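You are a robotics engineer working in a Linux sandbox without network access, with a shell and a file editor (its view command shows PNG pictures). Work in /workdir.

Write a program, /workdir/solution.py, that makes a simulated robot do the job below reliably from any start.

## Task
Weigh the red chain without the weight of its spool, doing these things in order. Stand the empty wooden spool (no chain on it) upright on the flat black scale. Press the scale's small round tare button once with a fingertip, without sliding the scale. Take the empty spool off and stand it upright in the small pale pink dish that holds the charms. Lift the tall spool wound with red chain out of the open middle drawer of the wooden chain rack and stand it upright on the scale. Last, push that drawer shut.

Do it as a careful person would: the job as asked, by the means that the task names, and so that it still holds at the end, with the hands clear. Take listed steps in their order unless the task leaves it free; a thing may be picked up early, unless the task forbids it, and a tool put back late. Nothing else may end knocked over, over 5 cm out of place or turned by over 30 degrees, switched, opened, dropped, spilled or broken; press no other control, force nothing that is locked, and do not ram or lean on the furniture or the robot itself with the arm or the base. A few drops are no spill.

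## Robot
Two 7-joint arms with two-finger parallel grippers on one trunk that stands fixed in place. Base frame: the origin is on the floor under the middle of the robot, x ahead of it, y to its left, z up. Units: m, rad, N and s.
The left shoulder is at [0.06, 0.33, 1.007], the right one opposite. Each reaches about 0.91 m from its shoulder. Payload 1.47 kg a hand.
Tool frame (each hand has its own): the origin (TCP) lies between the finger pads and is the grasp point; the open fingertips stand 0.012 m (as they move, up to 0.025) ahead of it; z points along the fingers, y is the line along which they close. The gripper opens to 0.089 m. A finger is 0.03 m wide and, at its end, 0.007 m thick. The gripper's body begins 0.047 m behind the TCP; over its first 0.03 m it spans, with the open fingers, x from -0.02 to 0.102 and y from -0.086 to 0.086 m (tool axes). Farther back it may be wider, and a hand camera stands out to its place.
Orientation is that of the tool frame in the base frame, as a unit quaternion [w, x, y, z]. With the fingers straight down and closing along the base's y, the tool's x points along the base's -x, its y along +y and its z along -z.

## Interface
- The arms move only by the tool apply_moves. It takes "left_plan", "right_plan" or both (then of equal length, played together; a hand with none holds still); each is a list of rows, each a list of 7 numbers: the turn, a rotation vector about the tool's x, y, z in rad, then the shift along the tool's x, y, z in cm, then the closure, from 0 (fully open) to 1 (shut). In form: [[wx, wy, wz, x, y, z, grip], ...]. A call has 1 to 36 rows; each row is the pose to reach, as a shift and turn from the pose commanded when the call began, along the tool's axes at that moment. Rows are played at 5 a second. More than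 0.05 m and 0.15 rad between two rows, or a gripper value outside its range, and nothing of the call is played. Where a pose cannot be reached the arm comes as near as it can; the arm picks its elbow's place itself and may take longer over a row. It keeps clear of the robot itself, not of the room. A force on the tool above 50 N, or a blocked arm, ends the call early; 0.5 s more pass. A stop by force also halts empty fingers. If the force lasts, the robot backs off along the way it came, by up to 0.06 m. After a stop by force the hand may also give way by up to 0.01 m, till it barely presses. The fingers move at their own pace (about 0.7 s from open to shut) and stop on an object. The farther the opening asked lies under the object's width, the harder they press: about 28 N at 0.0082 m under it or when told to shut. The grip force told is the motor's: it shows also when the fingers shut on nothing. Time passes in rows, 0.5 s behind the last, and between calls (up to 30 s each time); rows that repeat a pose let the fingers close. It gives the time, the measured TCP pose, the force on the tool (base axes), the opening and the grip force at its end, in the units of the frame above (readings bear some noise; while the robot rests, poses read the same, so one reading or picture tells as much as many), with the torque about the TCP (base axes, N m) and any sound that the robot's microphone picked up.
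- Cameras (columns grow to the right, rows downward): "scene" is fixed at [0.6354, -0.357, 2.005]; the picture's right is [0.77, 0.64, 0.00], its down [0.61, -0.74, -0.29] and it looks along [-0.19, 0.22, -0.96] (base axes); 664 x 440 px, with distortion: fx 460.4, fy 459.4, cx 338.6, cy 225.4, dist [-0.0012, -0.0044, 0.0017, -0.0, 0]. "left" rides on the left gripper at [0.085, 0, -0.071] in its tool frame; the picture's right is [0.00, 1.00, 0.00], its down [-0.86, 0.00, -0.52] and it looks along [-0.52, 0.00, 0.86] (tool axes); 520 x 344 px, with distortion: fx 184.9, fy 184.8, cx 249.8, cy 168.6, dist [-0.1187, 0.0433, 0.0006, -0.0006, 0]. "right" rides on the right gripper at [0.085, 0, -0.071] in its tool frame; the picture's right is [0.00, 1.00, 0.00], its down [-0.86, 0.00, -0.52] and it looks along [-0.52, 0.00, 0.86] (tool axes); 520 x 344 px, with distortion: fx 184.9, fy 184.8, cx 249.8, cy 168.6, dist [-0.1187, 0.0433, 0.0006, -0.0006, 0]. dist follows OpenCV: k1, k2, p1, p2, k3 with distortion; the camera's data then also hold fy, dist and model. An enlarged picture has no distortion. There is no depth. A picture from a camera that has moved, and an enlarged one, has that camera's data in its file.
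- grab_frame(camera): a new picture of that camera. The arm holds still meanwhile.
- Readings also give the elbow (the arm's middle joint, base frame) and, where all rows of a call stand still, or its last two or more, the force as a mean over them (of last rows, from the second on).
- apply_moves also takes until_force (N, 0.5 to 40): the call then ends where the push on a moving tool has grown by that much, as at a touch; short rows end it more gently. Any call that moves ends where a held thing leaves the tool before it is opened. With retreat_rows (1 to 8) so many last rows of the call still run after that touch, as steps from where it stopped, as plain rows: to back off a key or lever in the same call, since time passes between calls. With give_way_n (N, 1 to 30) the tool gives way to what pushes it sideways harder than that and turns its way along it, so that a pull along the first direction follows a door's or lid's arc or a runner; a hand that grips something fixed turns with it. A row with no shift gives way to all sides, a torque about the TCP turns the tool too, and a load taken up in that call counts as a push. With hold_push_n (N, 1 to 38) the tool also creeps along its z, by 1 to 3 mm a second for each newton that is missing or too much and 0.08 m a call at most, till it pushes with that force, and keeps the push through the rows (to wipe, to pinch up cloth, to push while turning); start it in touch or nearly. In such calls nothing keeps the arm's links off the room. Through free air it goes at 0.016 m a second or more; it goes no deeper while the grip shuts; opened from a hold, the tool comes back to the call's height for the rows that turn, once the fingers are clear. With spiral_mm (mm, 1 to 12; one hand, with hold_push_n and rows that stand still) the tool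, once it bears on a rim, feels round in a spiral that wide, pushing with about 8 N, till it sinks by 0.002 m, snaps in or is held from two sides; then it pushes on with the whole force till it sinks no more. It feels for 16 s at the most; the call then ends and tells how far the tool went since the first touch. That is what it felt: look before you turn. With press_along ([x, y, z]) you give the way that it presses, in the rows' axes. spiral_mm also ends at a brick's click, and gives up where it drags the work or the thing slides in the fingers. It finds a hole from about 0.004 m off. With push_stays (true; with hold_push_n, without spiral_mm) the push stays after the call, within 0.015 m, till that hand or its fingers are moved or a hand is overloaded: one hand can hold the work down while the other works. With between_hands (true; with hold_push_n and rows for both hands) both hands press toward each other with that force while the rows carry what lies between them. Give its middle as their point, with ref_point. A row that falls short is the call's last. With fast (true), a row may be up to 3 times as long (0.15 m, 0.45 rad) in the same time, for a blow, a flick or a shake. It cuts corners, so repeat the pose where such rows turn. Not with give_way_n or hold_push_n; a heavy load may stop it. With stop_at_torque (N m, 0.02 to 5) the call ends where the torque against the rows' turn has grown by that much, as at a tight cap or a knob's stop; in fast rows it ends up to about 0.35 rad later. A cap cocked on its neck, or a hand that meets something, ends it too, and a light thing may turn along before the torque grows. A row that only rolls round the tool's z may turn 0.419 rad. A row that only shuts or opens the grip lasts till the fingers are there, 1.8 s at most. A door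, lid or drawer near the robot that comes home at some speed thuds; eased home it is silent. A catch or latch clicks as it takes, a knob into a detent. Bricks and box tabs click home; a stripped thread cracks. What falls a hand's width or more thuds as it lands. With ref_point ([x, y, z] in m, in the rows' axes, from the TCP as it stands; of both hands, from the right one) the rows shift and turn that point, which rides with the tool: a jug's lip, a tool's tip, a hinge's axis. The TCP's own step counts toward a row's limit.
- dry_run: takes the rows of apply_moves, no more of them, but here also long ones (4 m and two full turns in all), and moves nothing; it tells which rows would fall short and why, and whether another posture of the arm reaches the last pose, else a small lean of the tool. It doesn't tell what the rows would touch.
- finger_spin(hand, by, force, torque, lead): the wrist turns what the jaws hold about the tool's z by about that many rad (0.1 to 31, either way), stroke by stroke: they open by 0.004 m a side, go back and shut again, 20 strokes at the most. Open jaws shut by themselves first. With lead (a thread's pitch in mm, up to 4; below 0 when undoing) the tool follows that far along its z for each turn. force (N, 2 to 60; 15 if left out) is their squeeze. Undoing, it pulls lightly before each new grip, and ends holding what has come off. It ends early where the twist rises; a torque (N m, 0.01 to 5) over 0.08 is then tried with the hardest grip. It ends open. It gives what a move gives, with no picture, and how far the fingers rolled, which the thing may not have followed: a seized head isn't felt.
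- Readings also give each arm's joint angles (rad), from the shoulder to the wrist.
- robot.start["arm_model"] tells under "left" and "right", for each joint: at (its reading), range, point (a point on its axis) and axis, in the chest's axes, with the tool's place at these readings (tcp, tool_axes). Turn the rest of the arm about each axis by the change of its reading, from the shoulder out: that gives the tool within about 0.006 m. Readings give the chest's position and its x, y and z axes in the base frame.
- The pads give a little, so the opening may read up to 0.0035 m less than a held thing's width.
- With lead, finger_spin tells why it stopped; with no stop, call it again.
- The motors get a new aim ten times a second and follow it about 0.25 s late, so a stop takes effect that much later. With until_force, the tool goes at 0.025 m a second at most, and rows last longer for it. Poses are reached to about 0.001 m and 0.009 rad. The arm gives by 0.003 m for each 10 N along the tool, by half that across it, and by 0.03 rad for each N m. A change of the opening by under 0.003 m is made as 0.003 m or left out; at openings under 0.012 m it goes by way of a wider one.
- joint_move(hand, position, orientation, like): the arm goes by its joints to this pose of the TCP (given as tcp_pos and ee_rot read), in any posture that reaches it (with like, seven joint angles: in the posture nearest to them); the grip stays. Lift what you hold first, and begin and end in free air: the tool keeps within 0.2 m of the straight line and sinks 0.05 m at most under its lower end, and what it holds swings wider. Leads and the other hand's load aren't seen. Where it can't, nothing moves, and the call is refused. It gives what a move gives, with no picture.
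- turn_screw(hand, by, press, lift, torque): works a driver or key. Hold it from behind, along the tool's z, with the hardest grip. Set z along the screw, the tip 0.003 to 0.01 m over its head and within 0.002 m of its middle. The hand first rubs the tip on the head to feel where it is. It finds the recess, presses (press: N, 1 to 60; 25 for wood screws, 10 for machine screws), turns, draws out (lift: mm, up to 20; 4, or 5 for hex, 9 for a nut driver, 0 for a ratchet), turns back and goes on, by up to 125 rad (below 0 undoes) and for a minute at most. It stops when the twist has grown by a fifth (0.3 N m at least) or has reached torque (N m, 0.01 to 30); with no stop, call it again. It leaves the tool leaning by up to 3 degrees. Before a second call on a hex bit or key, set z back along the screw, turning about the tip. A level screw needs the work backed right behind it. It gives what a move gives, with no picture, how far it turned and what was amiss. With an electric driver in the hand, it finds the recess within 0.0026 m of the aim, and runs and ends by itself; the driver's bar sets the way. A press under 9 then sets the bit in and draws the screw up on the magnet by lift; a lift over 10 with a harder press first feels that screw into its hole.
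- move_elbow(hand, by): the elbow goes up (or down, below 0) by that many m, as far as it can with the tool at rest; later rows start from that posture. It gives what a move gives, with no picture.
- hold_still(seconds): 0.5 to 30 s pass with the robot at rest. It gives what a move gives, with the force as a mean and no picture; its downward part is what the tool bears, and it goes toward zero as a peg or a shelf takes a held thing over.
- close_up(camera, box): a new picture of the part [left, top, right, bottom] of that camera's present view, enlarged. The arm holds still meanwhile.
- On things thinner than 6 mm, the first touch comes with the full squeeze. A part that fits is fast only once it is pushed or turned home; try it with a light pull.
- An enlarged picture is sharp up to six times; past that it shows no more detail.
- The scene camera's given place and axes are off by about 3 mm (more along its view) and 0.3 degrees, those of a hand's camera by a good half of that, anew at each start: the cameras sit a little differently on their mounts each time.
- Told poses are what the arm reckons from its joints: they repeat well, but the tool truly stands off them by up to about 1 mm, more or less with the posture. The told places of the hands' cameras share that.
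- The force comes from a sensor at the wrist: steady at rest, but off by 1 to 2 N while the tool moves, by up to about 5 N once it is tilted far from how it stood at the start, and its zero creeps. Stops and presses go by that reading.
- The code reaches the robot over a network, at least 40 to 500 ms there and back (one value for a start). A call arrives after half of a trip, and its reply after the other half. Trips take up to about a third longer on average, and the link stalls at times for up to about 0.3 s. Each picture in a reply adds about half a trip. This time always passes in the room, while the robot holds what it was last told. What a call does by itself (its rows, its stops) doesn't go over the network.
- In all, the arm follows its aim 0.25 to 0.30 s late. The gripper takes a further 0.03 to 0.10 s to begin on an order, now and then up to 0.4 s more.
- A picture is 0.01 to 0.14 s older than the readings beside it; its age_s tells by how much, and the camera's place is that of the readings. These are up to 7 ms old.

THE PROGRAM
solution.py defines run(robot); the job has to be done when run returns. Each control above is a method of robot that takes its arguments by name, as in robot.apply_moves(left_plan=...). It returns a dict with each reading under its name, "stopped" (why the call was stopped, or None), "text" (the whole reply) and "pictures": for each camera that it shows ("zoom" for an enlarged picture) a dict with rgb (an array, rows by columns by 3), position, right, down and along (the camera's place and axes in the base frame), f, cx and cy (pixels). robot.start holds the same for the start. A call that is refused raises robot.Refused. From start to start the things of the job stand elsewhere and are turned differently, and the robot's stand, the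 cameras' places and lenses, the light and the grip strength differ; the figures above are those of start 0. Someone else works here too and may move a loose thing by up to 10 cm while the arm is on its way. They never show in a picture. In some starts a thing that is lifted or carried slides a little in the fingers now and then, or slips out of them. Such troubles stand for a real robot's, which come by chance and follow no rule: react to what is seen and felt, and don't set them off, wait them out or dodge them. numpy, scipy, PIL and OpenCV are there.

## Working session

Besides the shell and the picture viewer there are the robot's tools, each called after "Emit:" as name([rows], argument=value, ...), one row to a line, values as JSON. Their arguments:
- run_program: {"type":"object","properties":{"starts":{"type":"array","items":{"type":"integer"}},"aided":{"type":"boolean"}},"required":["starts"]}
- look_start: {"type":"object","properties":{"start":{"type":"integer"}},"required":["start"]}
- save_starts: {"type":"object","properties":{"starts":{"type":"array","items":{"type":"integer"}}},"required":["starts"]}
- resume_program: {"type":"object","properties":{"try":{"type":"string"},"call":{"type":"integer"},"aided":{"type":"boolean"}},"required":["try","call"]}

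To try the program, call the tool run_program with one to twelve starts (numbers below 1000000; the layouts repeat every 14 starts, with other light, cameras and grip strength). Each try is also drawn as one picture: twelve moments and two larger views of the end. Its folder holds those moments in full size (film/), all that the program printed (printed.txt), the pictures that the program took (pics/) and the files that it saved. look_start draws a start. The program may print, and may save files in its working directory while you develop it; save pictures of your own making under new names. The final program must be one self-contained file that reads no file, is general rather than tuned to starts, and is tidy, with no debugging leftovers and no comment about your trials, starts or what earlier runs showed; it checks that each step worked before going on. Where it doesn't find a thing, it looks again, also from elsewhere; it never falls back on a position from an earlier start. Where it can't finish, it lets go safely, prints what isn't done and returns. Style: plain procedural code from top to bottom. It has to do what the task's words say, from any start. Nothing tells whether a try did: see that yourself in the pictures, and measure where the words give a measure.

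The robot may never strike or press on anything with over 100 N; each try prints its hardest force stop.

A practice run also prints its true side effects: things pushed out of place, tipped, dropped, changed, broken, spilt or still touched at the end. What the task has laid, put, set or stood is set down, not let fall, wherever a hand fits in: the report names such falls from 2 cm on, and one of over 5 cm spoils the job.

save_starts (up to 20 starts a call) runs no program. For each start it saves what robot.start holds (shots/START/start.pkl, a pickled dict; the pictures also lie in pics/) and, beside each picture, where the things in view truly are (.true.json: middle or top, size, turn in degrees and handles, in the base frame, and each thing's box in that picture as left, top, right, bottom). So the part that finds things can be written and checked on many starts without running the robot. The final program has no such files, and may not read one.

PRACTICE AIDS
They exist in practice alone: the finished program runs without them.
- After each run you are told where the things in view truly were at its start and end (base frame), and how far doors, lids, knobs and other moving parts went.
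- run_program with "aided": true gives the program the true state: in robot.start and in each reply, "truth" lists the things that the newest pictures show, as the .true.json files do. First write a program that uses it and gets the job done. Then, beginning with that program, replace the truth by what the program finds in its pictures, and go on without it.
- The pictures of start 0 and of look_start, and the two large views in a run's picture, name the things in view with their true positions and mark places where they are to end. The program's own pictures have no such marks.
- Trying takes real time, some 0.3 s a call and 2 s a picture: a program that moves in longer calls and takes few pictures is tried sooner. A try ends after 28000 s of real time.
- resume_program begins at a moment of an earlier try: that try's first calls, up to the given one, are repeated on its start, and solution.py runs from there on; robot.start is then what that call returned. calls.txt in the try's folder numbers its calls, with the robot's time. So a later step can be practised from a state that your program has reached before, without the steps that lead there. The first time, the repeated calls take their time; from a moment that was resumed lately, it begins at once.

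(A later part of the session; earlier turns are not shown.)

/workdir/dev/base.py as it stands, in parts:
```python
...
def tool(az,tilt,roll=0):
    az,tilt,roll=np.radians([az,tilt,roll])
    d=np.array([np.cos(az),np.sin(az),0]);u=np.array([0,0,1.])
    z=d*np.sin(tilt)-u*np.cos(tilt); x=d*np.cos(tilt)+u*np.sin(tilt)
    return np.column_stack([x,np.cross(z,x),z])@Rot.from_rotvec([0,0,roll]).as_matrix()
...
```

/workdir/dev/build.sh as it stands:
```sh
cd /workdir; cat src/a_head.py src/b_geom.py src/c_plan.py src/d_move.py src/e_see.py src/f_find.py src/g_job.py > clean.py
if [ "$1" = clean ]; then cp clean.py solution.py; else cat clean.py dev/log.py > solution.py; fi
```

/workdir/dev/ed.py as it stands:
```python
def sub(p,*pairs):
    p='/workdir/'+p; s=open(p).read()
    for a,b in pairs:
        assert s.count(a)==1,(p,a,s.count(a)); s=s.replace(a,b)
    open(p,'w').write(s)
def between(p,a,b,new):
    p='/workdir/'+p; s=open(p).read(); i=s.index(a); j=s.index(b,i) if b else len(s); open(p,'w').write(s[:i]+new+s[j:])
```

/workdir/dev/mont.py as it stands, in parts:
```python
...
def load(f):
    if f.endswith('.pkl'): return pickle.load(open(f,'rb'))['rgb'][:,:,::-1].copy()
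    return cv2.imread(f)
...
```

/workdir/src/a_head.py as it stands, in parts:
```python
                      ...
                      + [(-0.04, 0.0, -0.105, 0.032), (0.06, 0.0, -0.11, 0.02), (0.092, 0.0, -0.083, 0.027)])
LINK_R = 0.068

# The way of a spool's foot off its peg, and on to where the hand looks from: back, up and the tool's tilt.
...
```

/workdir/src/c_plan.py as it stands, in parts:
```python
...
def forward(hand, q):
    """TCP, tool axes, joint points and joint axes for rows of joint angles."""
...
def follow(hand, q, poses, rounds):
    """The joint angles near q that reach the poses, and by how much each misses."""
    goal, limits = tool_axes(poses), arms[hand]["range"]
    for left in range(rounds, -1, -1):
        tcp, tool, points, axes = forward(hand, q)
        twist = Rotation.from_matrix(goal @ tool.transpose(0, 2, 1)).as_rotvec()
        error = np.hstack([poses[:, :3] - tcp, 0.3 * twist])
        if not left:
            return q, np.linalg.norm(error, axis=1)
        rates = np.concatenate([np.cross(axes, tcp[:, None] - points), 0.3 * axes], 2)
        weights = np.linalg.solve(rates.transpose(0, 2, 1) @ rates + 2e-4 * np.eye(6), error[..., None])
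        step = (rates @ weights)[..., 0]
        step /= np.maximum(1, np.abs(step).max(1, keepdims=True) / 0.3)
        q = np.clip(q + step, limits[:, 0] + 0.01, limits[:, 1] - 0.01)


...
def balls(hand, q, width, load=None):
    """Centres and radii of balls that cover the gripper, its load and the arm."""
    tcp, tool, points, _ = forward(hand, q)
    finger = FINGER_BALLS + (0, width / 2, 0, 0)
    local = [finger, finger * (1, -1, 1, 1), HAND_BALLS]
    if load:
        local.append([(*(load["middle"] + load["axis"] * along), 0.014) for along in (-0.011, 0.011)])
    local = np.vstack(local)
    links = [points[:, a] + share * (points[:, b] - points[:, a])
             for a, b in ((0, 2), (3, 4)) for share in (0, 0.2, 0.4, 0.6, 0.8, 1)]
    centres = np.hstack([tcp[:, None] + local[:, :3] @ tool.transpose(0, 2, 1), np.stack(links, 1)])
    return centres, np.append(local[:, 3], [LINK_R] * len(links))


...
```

View /workdir/tmp/a.png

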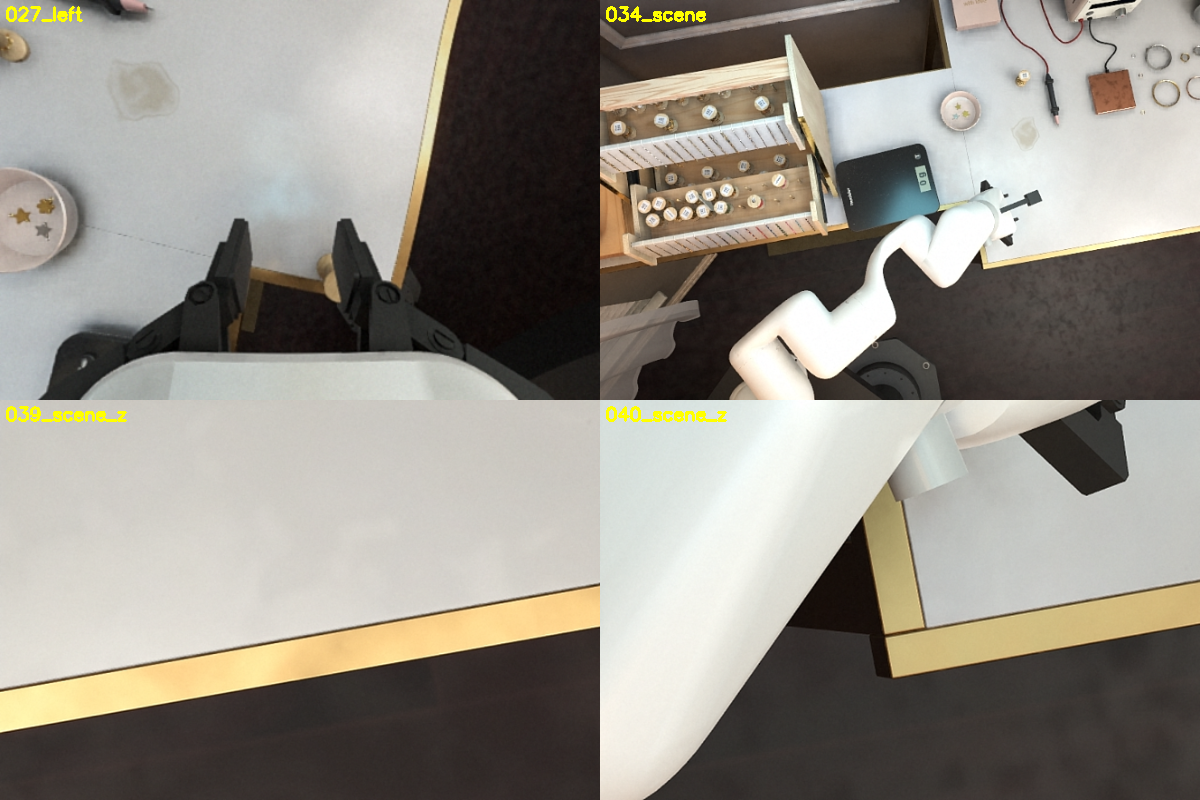

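```bash
cd /workdir; cat > tmp/ov.py <<'E'
import glob,pickle,numpy as np,cv2,sys
g={}; exec(open('/workdir/clean.py').read(),g)
def ov(f,extra=None):
    p=pickle.load(open(f,'rb')); s=p['state']; arms,_=pickle.load(open(f.rsplit('/',1)[0]+'/moves.pkl','rb')); g['arms'].update(arms)
    im=cv2.resize(np.ascontiguousarray(p['rgb'][:,:,::-1]).astype(np.uint8),None,fx=1.5,fy=1.5); im=(255*(im/255.)**1.5).astype(np.uint8)
    for h in('left','right'):
        q=np.array([s[h+'_joint angles']]); c,r=g['balls'](h,q,0.04); _,_,P,A=g['forward'](h,q)
        for cc,rr in zip(c[0,22:],r[22:]):
            px=g['project'](p,cc)*1.5; d=(cc-p['position'])@np.array(p['along']); cv2.circle(im,tuple(int(v) for v in px),int(1.5*rr*p['f']/d),(0,0,255),1,cv2.LINE_AA)
        for k,col in((1,(255,0,0)),(3,(0,160,0)),(5,(255,0,255))):
            a,b=(tuple(int(v) for v in g['project'](p,x)*1.5) for x in(P[0,k],P[0,k]+0.1*A[0,k])); cv2.arrowedLine(im,a,b,col,2)
    return im
fs=[glob.glob('/workdir/runs/%s/x_%03d_scene.pkl'%(a.split(':')[0],int(a.split(':')[1])))[0] for a in sys.argv[1:]]
ims=[ov(f)[140:,100:850] for f in fs]
cv2.imwrite('/workdir/tmp/a.png',np.vstack([np.hstack(ims[i:i+2]) for i in range(0,len(ims),2)]))
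E
for r in 303 305 309 311; do grep -A1 SLIPPED runs/038_start$r/log.txt >/dev/null; grep "SEE scene empty.*unsure" runs/038_start$r/log.txt | head -1 | cut -c1-60; done; python3 tmp/ov.py 038_start302:34 038_start303:11 038_start309:11 038_start311:11 2>&1 | tail -1
```

```text
 33   41.1 SEE scene empty False pics 11-18 [ 0.651 -0.046  
 52   85.4 SEE scene empty False pics 18-25 [ 0.649 -0.299  
 38   49.0 SEE scene empty False pics 14-21 [ 0.553 -0.576  
 37   47.6 SEE scene empty False pics 14-21 [ 0.637 -0.209  
IndexError: list index out of range
```

```bash
cd /workdir; python3 tmp/ov.py 038_start302:34 038_start303:11 038_start309:14 038_start311:14 2>&1 | tail -1
```

```text
(no output)
```

View /workdir/tmp/a.png

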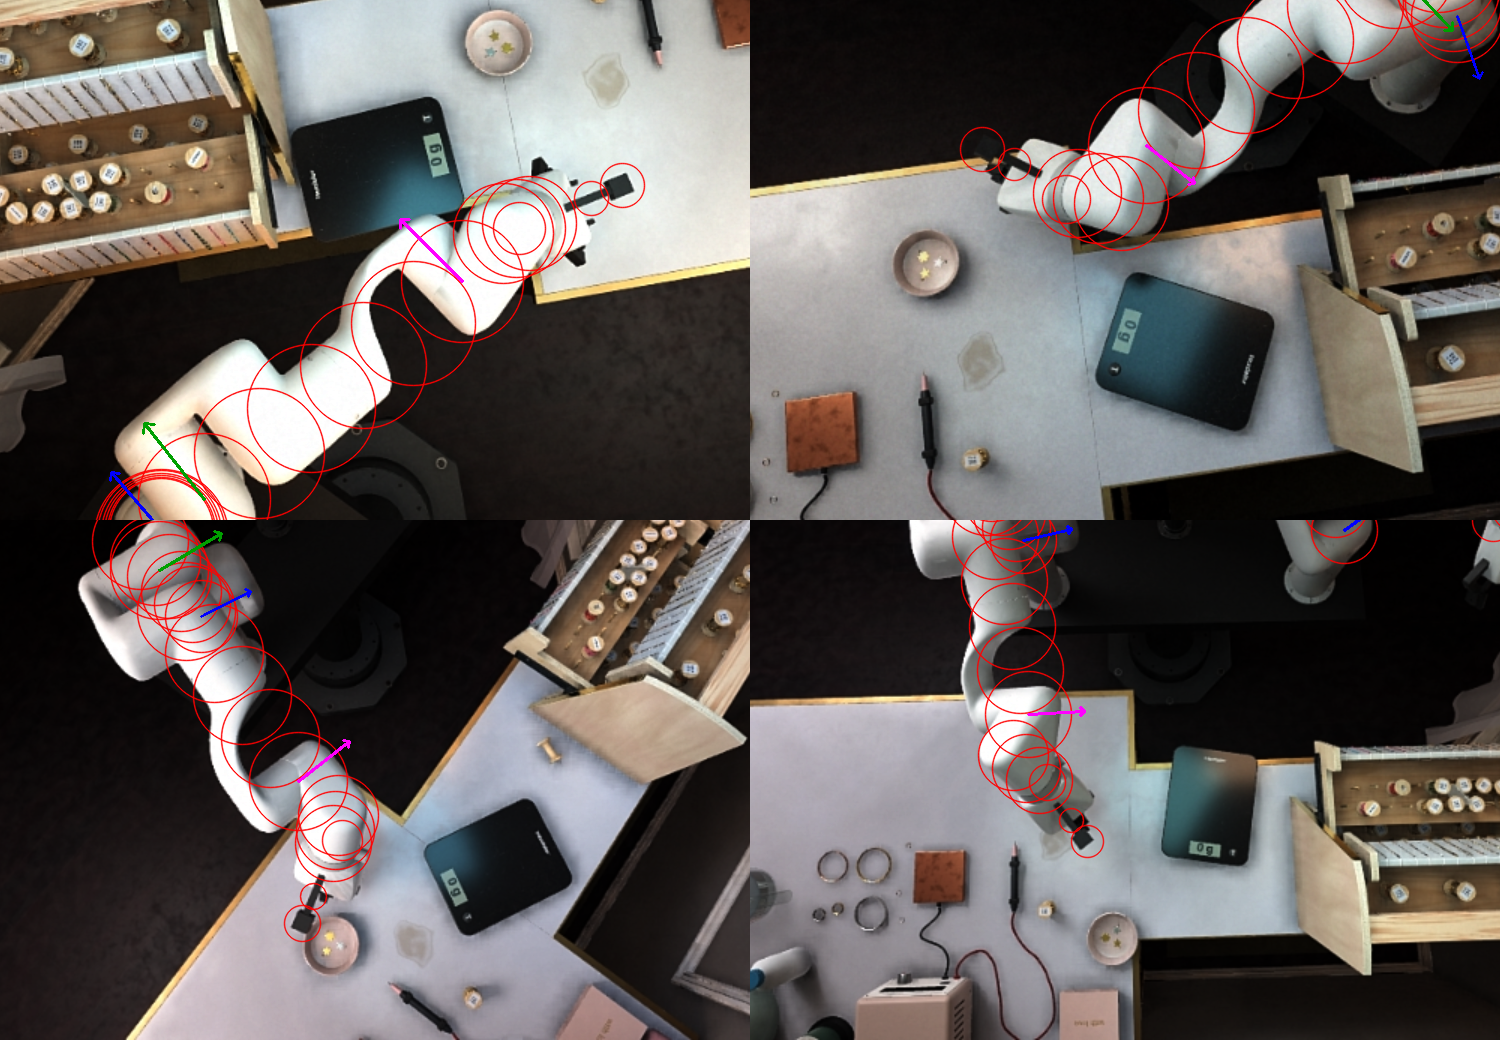

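```bash
cd /workdir; PYTHONPATH=dev python3 - <<'E'
from ed import *
sub('src/a_head.py',('''LINK_R = 0.068
''','''
# The arm's cranked links. A ball is given by the joint that it is measured from, the joint along whose axis
# and the joint across whose axis it lies from there, how far along, how far across to the outside, and its radius.
LINK_BALLS = np.array([(1, 2, 1, 0.0, -0.06, 0.065), (1, 2, 1, 0.09, -0.06, 0.065), (1, 2, 1, 0.16, 0.0, 0.06),
                       (1, 2, 1, 0.24, 0.0, 0.06), (3, 4, 3, 0.0, -0.005, 0.06), (3, 4, 3, 0.0, 0.08, 0.056),
                       (3, 4, 3, 0.06, 0.08, 0.05), (4, 4, 3, -0.285, 0.08, 0.054), (4, 4, 3, -0.27, 0.0, 0.058),
                       (4, 4, 3, -0.205, 0.0, 0.052), (4, 4, 5, -0.14, 0.005, 0.047), (4, 4, 5, -0.075, 0.055, 0.042),
                       (4, 4, 5, 0.0, 0.06, 0.05), (4, 4, 5, 0.0, -0.005, 0.054)])
'''))
sub('src/c_plan.py',('''    tcp, tool, points, _ = forward(hand, q)
    finger''','''    tcp, tool, points, axes = forward(hand, q)
    finger'''),
('''    links = [points[:, a] + share * (points[:, b] - points[:, a])
             for a, b in ((0, 2), (3, 4)) for share in (0, 0.2, 0.4, 0.6, 0.8, 1)]
    centres = np.hstack([tcp[:, None] + local[:, :3] @ tool.transpose(0, 2, 1), np.stack(links, 1)])
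    return centres, np.append(local[:, 3], [LINK_R] * len(links))
''','''    side, (base, along, across) = np.sign(points[0, 0, 1]), LINK_BALLS[:, :3].T.astype(int)
    links = points[:, base] + side * (LINK_BALLS[:, 4:5] * axes[:, across] - LINK_BALLS[:, 3:4] * axes[:, along])
    centres = np.hstack([tcp[:, None] + local[:, :3] @ tool.transpose(0, 2, 1), links])
    return centres, np.append(local[:, 3], LINK_BALLS[:, 5])
'''))
E
sh dev/build.sh; python3 tmp/ov.py 038_start302:34 038_start303:11 038_start309:14 038_start304:1 2>&1 | tail -1
```

```text
(no output)
```

View /workdir/tmp/a.png

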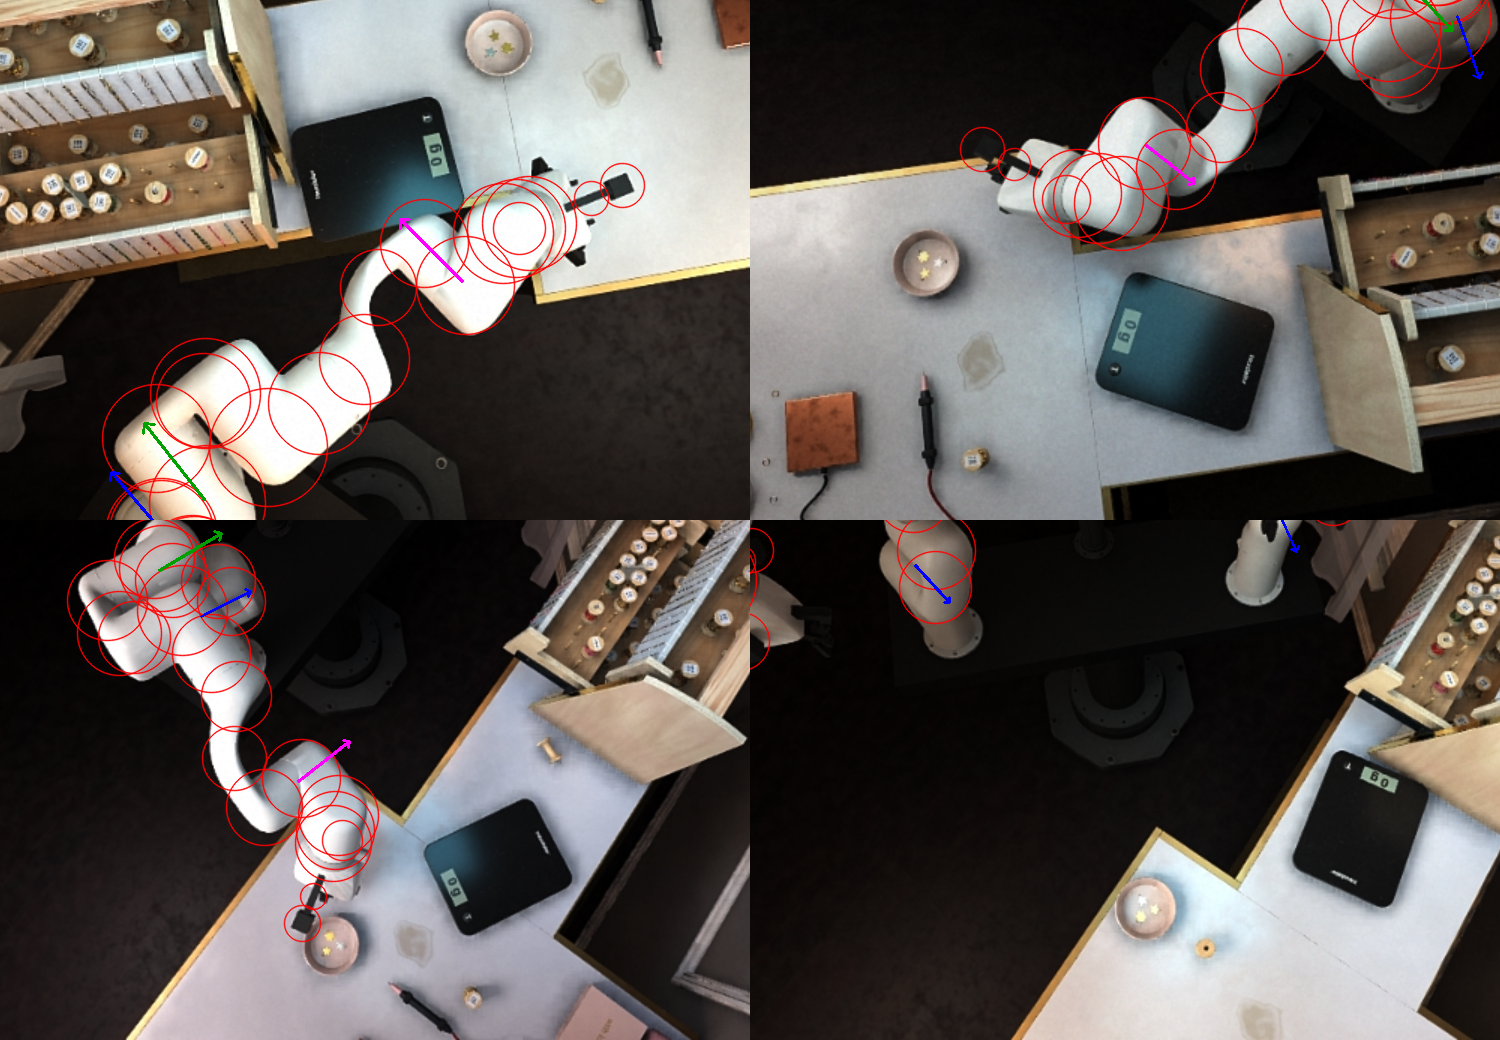

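```bash
cd /workdir && ls && wc -l src/*.py && cat src/a_head.py src/b_geom.py
```

```text
clean.py
dev
old
pics
runs
shots
solution.py
src
start0
tmp
  100 src/a_head.py
  151 src/b_geom.py
  164 src/c_plan.py
  109 src/d_move.py
  177 src/e_see.py
  308 src/f_find.py
  421 src/g_job.py
 1430 total
"""Tare the scale with the empty spool, then put the spool of red chain on it.

Lengths are in metres and angles in radians, in the robot's base frame.
A hand's pose is [x, y, z, heading, tilt]: the jaws close along a level line,
and the fingers lean from straight down toward the heading by the tilt, with
the hand's camera on top. A thing's place is [x, y, z, heading, lean]: its
upward axis leans toward the heading by the lean.
"""
import cv2
import numpy as np
from scipy.spatial.transform import Rotation

HANDS = ("left", "right")
SPOOLS = ("empty", "red")
TITLES = dict(rack="the rack", scale="the scale", dish="the dish", empty="the empty spool", red="the red spool")
DEG = np.pi / 180
UP = np.array([0.0, 0.0, 1.0])

# Sizes of the things. Boxes are x0, x1, y0, y1, z0, z1, slant, with heights from the bench.
BENCH_Z = 0.94
CLUTTER_Z = BENCH_Z + 0.047         # the small things on the bench stay under this
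SPOOL_R, SPOOL_H, BARREL_R, BORE_R = 0.0135, 0.043, 0.0067, 0.0035
TAG_H = 0.014                       # a price tag stands out of the red spool's bore
DISH_R, DISH_Z = 0.048, BENCH_Z + 0.022
DISH_FLOOR_R, DISH_FLOOR_Z = 0.038, BENCH_Z + 0.004
DISH_WALL = (0.037, 0.041, -0.0125, 0.0125, 0.0, 0.022, 0.36)
CHARM_H = 0.0015
SCALE_Z = BENCH_Z + 0.018
SCALE_HALF, SCALE_CORNER = (0.085, 0.11), 0.021
SCALE_BOX = (-0.085, 0.085, -0.11, 0.11, -1.0, 0.018, 0.0)
PAN_BOX = (-0.06, 0.06, -0.05, 0.085, -1.0, 0.018, 0.0)
PAN_AT, DISPLAY_AT, BUTTON_AT = (0.0, 0.018), (0.0, -0.086), (0.056, -0.086)
DISPLAY_HALF = (0.030, 0.012)
BUTTON_R, BUTTON_Z = 0.009, SCALE_Z + 0.003

# The furniture, in the rack's frame. That lies at the front foot of the rack's
# right side: x runs the way that the drawers shut, y along them.
TRAY_Z = BENCH_Z + 0.14
TRAY_BOX = (-0.045, 0.068, 0.031, 0.386, -1.0, 0.14, 0.0)
DRAWER_TRAVEL = 0.125
DRAWER_POST = (-0.076, 0.027)       # bare wood beside the hanging chains
POST_Z = BENCH_Z + 0.2
DRAWER_BOXES = [(-0.099, -0.051, 0.015, 0.402, 0.11, 0.247, 0.22), (-0.06, 0.077, 0.006, 0.411, 0.125, 0.203, 0.0)]
RACK_BOX = (-0.009, 0.26, -0.005, 0.422, 0.0, 0.38, 0.265)
BESIDE_RACK = [(-0.07, 0.4, 0.43, 0.8, 0.0, 0.6, 0.0), (-0.2, 0.4, 0.6, 0.9, 0.0, 1.0, 0.0),
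               (-0.4, -0.2, 0.68, 1.2, 0.0, 1.0, 0.0)]
BENCH_BOX = (-0.227, 2.0, -2.0, 0.5, -1.0, 0.0, 0.0)
OFF_BENCH = [(-2.0, -0.227, -2.0, 2.0, -2.0, 2.0, 0.0), (-2.0, -0.075, -0.308, 2.0, -2.0, 2.0, 0.0),
             (0.262, 2.0, -0.308, 2.0, -2.0, 2.0, 0.0)]
OPEN_BENCH = (-2.0, 2.0, -2.0, -0.01, -1.0, 0.0, 0.0)
WORK_MIDDLE, WORK_REACH = (0.05, -0.35), 0.45
BENCH_LOOKOUTS = [(0.08, -0.2), (-0.05, -0.45), (0.2, -0.45), (-0.05, -0.68)]
TRAY_LOOKOUTS = [(0.0, 0.17), (0.0, 0.09), (0.0, 0.28)]

# The gripper, in tool axes. Balls are x, y, z, radius; a finger's y counts from its pad.
FULL_WIDTH = 0.0887
STRADDLE = 0.048                    # the opening for a spool that stands free
NARROW = 0.039                      # fits between the pegs of the drawer
FLANGE_AT = np.array([0.0, 0.0, -0.001])         # where a free spool's top is held
DRAWER_FLANGE_AT = np.array([-0.005, 0.0, 0.007])
PEG_SLACK = 0.016                   # fingers that a peg stops this far short still reach the flange
DRAWER_TILT = 20 * DEG              # clears the drawer's front and the drawer above
TIP_Z = 0.018                       # where a lying spool is held
FINGERTIP = np.array([-0.015, 0.0, 0.023])       # the lower edge of the shut fingers
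FINGER_BALLS = np.array([(x, 0.0035, 0.0205, 0.0035) for x in (-0.012, 0.0, 0.012)]
                        + [(x, 0.004, 0.009, 0.0065) for x in (-0.009, 0.009)]
                        + [(0.0, 0.007, -0.008, 0.015), (0.0, 0.012, -0.032, 0.019), (0.0, 0.037, -0.055, 0.021)])
HAND_BALLS = np.array([(0.003, y, z, 0.04) for y in (-0.025, 0.025) for z in (-0.078, -0.105, -0.135)]
                      + [(0.0, 0.0, z, 0.054) for z in (-0.17, -0.21, -0.25)]
                      + [(-0.04, 0.0, -0.105, 0.032), (0.06, 0.0, -0.11, 0.02), (0.092, 0.0, -0.083, 0.027)])

# The arm's cranked links. A ball is given by the joint that it is measured from, the joint along whose axis
# and the joint across whose axis it lies from there, how far along, how far across to the outside, and its radius.
LINK_BALLS = np.array([(1, 2, 1, 0.0, -0.06, 0.065), (1, 2, 1, 0.09, -0.06, 0.065), (1, 2, 1, 0.16, 0.0, 0.06),
                       (1, 2, 1, 0.24, 0.0, 0.06), (3, 4, 3, 0.0, -0.005, 0.06), (3, 4, 3, 0.0, 0.08, 0.056),
                       (3, 4, 3, 0.06, 0.08, 0.05), (4, 4, 3, -0.285, 0.08, 0.054), (4, 4, 3, -0.27, 0.0, 0.058),
                       (4, 4, 3, -0.205, 0.0, 0.052), (4, 4, 5, -0.14, 0.005, 0.047), (4, 4, 5, -0.075, 0.055, 0.042),
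                       (4, 4, 5, 0.0, 0.06, 0.05), (4, 4, 5, 0.0, -0.005, 0.054)])

# The way of a spool's foot off its peg, and on to where the hand looks from: back, up and the tool's tilt.
OFF_PEG = [(0.0, 0.0, DRAWER_TILT), (0.0, 0.022, DRAWER_TILT), (0.0, 0.04, 24 * DEG), (-0.004, 0.078, 32 * DEG),
           (-0.004, 0.12, 41 * DEG), (0.1, 0.125, 42 * DEG)]

arms = {}           # each arm's joints, from robot.start
now = {}            # the newest readings
closure = {}        # what each gripper was last told
found = {}          # the places where the things were last seen
kept = {}           # pictures for later use: the bench, and the grain on each spool's top
tumbled = {}        # for spools that have fallen, the likeness of grain by which their top is known again
unsure = set()      # those of them of which no end has been seen yet
barred = []         # hands, each with a pose to which it has found no free way
held = {}           # the grip of the hand that holds a spool


class Stuck(Exception):
    """A step of the job can't be done."""


class Slipped(Exception):
    """A spool has left the fingers."""


# ---------------------------------------------------------------- geometry

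def wrap(angle):
    return (angle + np.pi) % (2 * np.pi) - np.pi


def level(heading):
    """The level unit vector of a heading."""
    return np.stack([np.cos(heading), np.sin(heading), np.zeros_like(heading)], -1)


def grid(*values):
    """Every combination of the values, as flat arrays."""
    return [column.ravel() for column in np.meshgrid(*values, indexing="ij")]


def on(place, local, z=0.0):
    """The base-frame points at height z for points given in a thing's own frame."""
    return np.array([place[0], place[1], z]) + np.array(local) @ level(place[3] + np.array([0, np.pi / 2]))


def gap(a, b):
    """The level distance between points."""
    return np.linalg.norm(np.asarray(a)[..., :2] - np.asarray(b)[..., :2], axis=-1)


def spots_around(centre, reach, step, z):
    x, y = grid(*[np.arange(-reach, reach + step / 2, step)] * 2)
    return np.column_stack([centre[0] + x, centre[1] + y, np.full(len(x), z)])[np.hypot(x, y) <= reach]


def axis_of(place):
    """The upward axes of things."""
    return UP * np.cos(place[..., 4:5]) + level(place[..., 3]) * np.sin(place[..., 4:5])


def place_of(middle, axis):
    """The places of spools, given their middles and upward axes."""
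    angles = np.stack([np.arctan2(axis[..., 1], axis[..., 0]), np.arccos(np.clip(axis[..., 2], -1, 1))], -1)
    return np.concatenate([middle, angles], -1)


def lying(place):
    return np.abs(np.cos(place[..., 4])) < 0.7


def half_height(lean):
    """How high a spool's middle is over its lowest point."""
    return SPOOL_H / 2 * np.abs(np.cos(lean)) + SPOOL_R * np.abs(np.sin(lean))


def tool_axes(pose):
    """The rotation matrices of poses."""
    ahead, tilt = level(pose[..., 3]), pose[..., 4:5]
    x = ahead * np.cos(tilt) + UP * np.sin(tilt)
    z = ahead * np.sin(tilt) - UP * np.cos(tilt)
    return np.stack([x, np.cross(z, x), z], -1)


def pose_for(point, tool_point, heading, tilt):
    """The poses that bring a point of the tool to a point of the room."""
    heading, tilt = np.broadcast_arrays(heading, tilt)
    pose = np.stack([0.0 * tilt, 0.0 * tilt, 0.0 * tilt, heading, tilt], -1)
    pose[..., :3] = point - tool_axes(pose) @ tool_point
    return pose


def shifted(pose, back=0.0, up=0.0):
    """The pose drawn back against its heading and raised."""
    pose = np.array(pose)
    pose[..., :3] += up * UP - back * level(pose[..., 3])
    return pose


def hover(pose):
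    """The pose from which a hand looks at its work and goes in."""
    return shifted(pose, 0.03, 0.06)


def apart(a, b):
    """How far poses differ, with a radian counted as 0.15 m."""
    return np.linalg.norm(a[..., :3] - b[..., :3], axis=-1) + 0.15 * np.abs(wrap(a[..., 3:] - b[..., 3:])).sum(-1)


def carried(grip, pose):
    """The places of a gripped spool at poses of the hand."""
    tool = tool_axes(pose)
    return place_of(pose[..., :3] + tool @ grip["middle"], tool @ grip["axis"])


# ---------------------------------------------------------------- the room

def boxes(place, sizes):
    """Solids for boxes that are given in a thing's frame."""
    return [(place[0], place[1], place[3], *size) for size in sizes]


def distance(points, solids):
    """How far points lie from the nearest of the solids; below 0 inside one."""
    at_x, at_y, turn, x0, x1, y0, y1, z0, z1, slant = np.transpose(solids)
    dx, dy, z = points[..., 0:1] - at_x, points[..., 1:2] - at_y, points[..., 2:3] - BENCH_Z
    x, y = dx * np.cos(turn) + dy * np.sin(turn) - slant * (z - z0), dy * np.cos(turn) - dx * np.sin(turn)
    out = np.stack([np.maximum(x0 - x, x - x1), np.maximum(y0 - y, y - y1), np.maximum(z0 - z, z - z1)])
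    return (np.linalg.norm(np.maximum(out, 0), axis=0) + np.minimum(out.max(0), 0)).min(-1)


def over(points, name, box):
    """Whether points lie over a box of a thing."""
    return distance(points[..., :3] * (1, 1, 0) + (BENCH_Z - 0.5) * UP, boxes(found[name], [box])) < 0


def inland(points):
    """How far inside the bench's edges points lie."""
    return distance(points, boxes(found["rack"], OFF_BENCH))


def ground(points):
    """The height of what a spool would rest on at the points."""
    return np.select([over(points, "rack", TRAY_BOX), over(points, "scale", SCALE_BOX),
                      gap(points, found["dish"]) < DISH_FLOOR_R], [TRAY_Z, SCALE_Z, DISH_FLOOR_Z + CHARM_H], BENCH_Z)


def furniture():
    """The solids of the rack, its drawer and what stands beside it."""
    return boxes(found["rack"], [RACK_BOX] + BESIDE_RACK) + boxes(found["drawer"], DRAWER_BOXES)


def spool_solids(but=None):
    solids = []
    for name in SPOOLS:
        if name in found and name != but:
            place = found[name]
            length, height = half_height(place[4] + np.pi / 2), place[2] + half_height(place[4]) - BENCH_Z
            solids += boxes(place, [(-length, length, -SPOOL_R, SPOOL_R, 0.0, height, 0.0)])
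    return solids


def standing_about(but=None):
    """The solids of all that is known to stand on the bench."""
    solids = furniture() + spool_solids(but)
    if "scale" in found:
        solids += boxes(found["scale"], [SCALE_BOX])
    if "dish" in found:
        solids += [(*found["dish"][:2], turn, *DISH_WALL) for turn in np.arange(12) * 30 * DEG]
    return solids


def surroundings(but=None):
    return standing_about(but) + boxes(found["rack"], [BENCH_BOX])
```

```bash
cd /workdir && cat src/c_plan.py
```

```text
# ---------------------------------------------------------------- the arms' reach

def load_arms(start):
    chest = np.array(start["chest position"])
    for hand in HANDS:
        model = start["arm_model"][hand]
        axis = np.array(model["axis"])
        arms[hand] = dict(at=np.array(model["at"]), range=np.array(model["range"]),
                          point=np.array(model["point"]) + chest, tcp=np.array(model["tcp"]) + chest,
                          axis=axis / np.linalg.norm(axis, axis=1, keepdims=True),
                          tool=Rotation.from_matrix(np.transpose(model["tool_axes"])).as_matrix())


def bearing(hand, point):
    """The heading from a hand's shoulder to points."""
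    away = np.asarray(point)[..., :2] - arms[hand]["point"][0, :2]
    return np.arctan2(away[..., 1], away[..., 0])


def forward(hand, q):
    """TCP, tool axes, joint points and joint axes for rows of joint angles."""
    arm = arms[hand]
    turn, shift = np.tile(np.eye(3), (len(q), 1, 1)), np.zeros((len(q), 3))
    points, axes = [], []
    for point, axis, angle in zip(arm["point"], arm["axis"], (q - arm["at"]).T):
        points.append(turn @ point + shift)
        axes.append(turn @ axis)
        skew, angle = np.cross(np.eye(3), axis), angle[:, None, None]
        turn = turn @ (np.eye(3) + np.sin(angle) * skew + (1 - np.cos(angle)) * (skew @ skew))
        shift = points[-1] - turn @ point
    return turn @ arm["tcp"] + shift, turn @ arm["tool"], np.stack(points, 1), np.stack(axes, 1)


def follow(hand, q, poses, rounds):
    """The joint angles near q that reach the poses, and by how much each misses."""
    goal, limits = tool_axes(poses), arms[hand]["range"]
    for left in range(rounds, -1, -1):
        tcp, tool, points, axes = forward(hand, q)
        twist = Rotation.from_matrix(goal @ tool.transpose(0, 2, 1)).as_rotvec()
        error = np.hstack([poses[:, :3] - tcp, 0.3 * twist])
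        if not left:
            return q, np.linalg.norm(error, axis=1)
        rates = np.concatenate([np.cross(axes, tcp[:, None] - points), 0.3 * axes], 2)
        weights = np.linalg.solve(rates.transpose(0, 2, 1) @ rates + 2e-4 * np.eye(6), error[..., None])
        step = (rates @ weights)[..., 0]
        step /= np.maximum(1, np.abs(step).max(1, keepdims=True) / 0.3)
        q = np.clip(q + step, limits[:, 0] + 0.01, limits[:, 1] - 0.01)


def easy_posture(hand, poses):
    """Joint angles for poses with the elbow up, and whether each pose is reached so."""
    sign, toward = np.sign(arms[hand]["axis"][0, 2]), bearing(hand, poses)
    q = np.tile([0.0, 0.1, 0.0, 1.6, 0.0, 1.5, 0.0], (len(poses), 1))
    q[:, 0], q[:, 6] = sign * toward, sign * wrap(toward - poses[:, 3])
    q[:, 5] -= poses[:, 4]
    q, miss = follow(hand, q, poses, 14)
    return q, (miss < 0.001) & (q[:, 3] > 0.62) & (q[:, 3] < 2.85) & (np.abs(q[:, 6]) < 2.8)


def balls(hand, q, width, load=None):
    """Centres and radii of balls that cover the gripper, its load and the arm."""
    tcp, tool, points, axes = forward(hand, q)
    finger = FINGER_BALLS + (0, width / 2, 0, 0)
    local = [finger, finger * (1, -1, 1, 1), HAND_BALLS]
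    if load:
        local.append([(*(load["middle"] + load["axis"] * along), 0.014) for along in (-0.011, 0.011)])
    local = np.vstack(local)
    side, (base, along, across) = np.sign(points[0, 0, 1]), LINK_BALLS[:, :3].T.astype(int)
    links = points[:, base] + side * (LINK_BALLS[:, 4:5] * axes[:, across] - LINK_BALLS[:, 3:4] * axes[:, along])
    centres = np.hstack([tcp[:, None] + local[:, :3] @ tool.transpose(0, 2, 1), links])
    return centres, np.append(local[:, 3], LINK_BALLS[:, 5])


def other_hand(hand):
    return HANDS[hand == "left"]


def laden(hand):
    return held.get("hand") == hand


def strain(hand, stages, width, solids):
    """How awkward each choice is, given its pose at every stage; infinite where it can't be done."""
    cost = 0.15 * np.abs(wrap(stages[0][:, 3] - bearing(hand, stages[0])))
    for whose, pose in barred:
        cost[(apart(stages[0], pose) < 0.07) & (whose == hand)] = np.inf
    for poses in stages:
        alive = np.flatnonzero(np.isfinite(cost))
        if not len(alive):
            break
        q, reached = easy_posture(hand, poses[alive])
        centres, radii = balls(hand, q, width)
        free = distance(centres, solids) - radii
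        low = centres[..., 2] - radii < CLUTTER_Z
        extra = (2 * np.maximum(1.0 - q[:, 3], 0) + 2 * np.maximum(0.6 - q[:, 5], 0)
                 + 15 * np.maximum(np.minimum(radii, 0.03) - free, 0).sum(1)
                 + 10 * (low * radii * clutter(centres)).sum(1))
        cost[alive] += np.where(reached & (free.min(1) > 0.001), extra, np.inf)
    return cost


def route_room(hand, q, solids):
    """The free room round each ball of a moving arm, from the solids and from the other arm."""
    centres, radii = balls(hand, q, now[hand + "_width"], held if laden(hand) else None)
    other = other_hand(hand)
    theirs, their_radii = balls(other, np.array([now[other + "_joint angles"]]), now[other + "_width"])
    large = their_radii > 0.01
    between = np.linalg.norm(centres[:, :, None] - theirs[0, large], axis=-1) - their_radii[large] - 0.02
    return np.minimum(distance(centres, solids), between.min(-1)) - radii


def route_costs(hand, routes, solids, needed, swivel):
    """What each route of four poses costs; infinite where the arm can't follow it with the room needed."""
    paths = np.concatenate([np.linspace(routes[:, k], routes[:, k + 1], 15)[1:] for k in range(3)])
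    q = np.tile(now[hand + "_joint angles"], (len(routes), 1))
    least_bend, most_swivel = min(0.55, q[0, 3]) - 0.03, max(swivel, abs(q[0, 2]) + 0.2)
    cost, alive = np.zeros(len(routes)), np.arange(len(routes))
    if laden(hand):
        peril = 40 * np.exp(-np.maximum(inland(paths), -0.01) / 0.035) + 40 * (paths[..., 2] - BENCH_Z)
        cost += (peril[1:] * np.linalg.norm(np.diff(paths[..., :3], axis=0), axis=-1)).sum(0)
    for poses in paths:
        reached, miss = follow(hand, q, poses[alive], 3)
        fine = ((miss < 0.002) & (reached[:, 3] > least_bend) & (reached[:, 3] < 2.9)
                & (np.abs(reached[:, 2]) < most_swivel) & (route_room(hand, reached, solids) > needed).all(1))
        cost[alive] += np.where(fine, np.linalg.norm(reached - q, axis=1), np.inf)
        q, alive = reached[fine], alive[fine]
        if not len(alive):
            return cost
    cost[alive] += 2 * np.linalg.norm(q - easy_posture(hand, routes[:1, 3])[0], axis=1)
    return cost


def plan_route(hand, goal):
    """Poses that lead a hand to the goal, or None. A spool is carried low and well inside the bench's edges."""
    start, goal = hand_pose(hand), np.array(goal)
    goal[3] = bearing(hand, goal) + wrap(goal[3] - bearing(hand, goal))
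    small_things = (*BENCH_BOX[:5], CLUTTER_Z - BENCH_Z - 0.015, 0.0)
    solids = furniture() + boxes(found["rack"], [small_things]) + spool_solids(held.get("name"))
    ends = np.vstack([now[hand + "_joint angles"], easy_posture(hand, goal[None])[0]])
    at_ends = route_room(hand, ends, solids).min(0)
    shoulder, random = arms[hand]["point"][0], np.random.default_rng(0)
    for count, spread, margin, swivel in ((60, 0.4, 0.02, 1.0), (200, 1, 0.02, 1.3), (200, 0.5, 0.01, 1.3),
                                          (500, 1, 0.004, np.pi)):
        needed = np.minimum(margin, at_ends - 0.004)
        routes = np.tile(np.linspace(start, goal, 4), (count, 1, 1))
        via, size = routes[1:, 1:3], (count - 1, 2)
        shares = np.sort(random.uniform(-0.1, 1.1, (*size, 3)).clip(0, 1), 1)
        via[...] = start + shares[..., [0, 0, 1, 2, 2]] * (goal - start)
        via[..., :2] += random.uniform(-0.15, 0.15, (*size, 2)) * spread
        via[..., 2] += 0.25 * spread * random.uniform(0, 1, size) ** (3 if laden(hand) else 1)
        if not laden(hand):
            via[..., :2] += random.uniform(-0.1, 0.6 * spread, (*size, 1)) * (shoulder[:2] - via[..., :2])
            via[..., 4] += random.uniform(-0.2, 0.5, size) * spread
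        cost = route_costs(hand, routes, solids, needed, swivel)
        if np.isfinite(cost.min()):
            break
    else:
        return None
    for step in (0.08, 0.05, 0.03, 0.02) if laden(hand) else (0.04,):
        routes = np.tile(routes[np.argmin(cost)], (80, 1, 1))
        routes[1:, 1:3] += random.normal(0, step, (79, 2, 5)) * (1, 1, 0.4, 3, 1) * (random.random((79, 2, 5)) < 0.5)
        cost = route_costs(hand, routes, solids, needed, swivel)
    return routes[np.argmin(cost), 1:]
```

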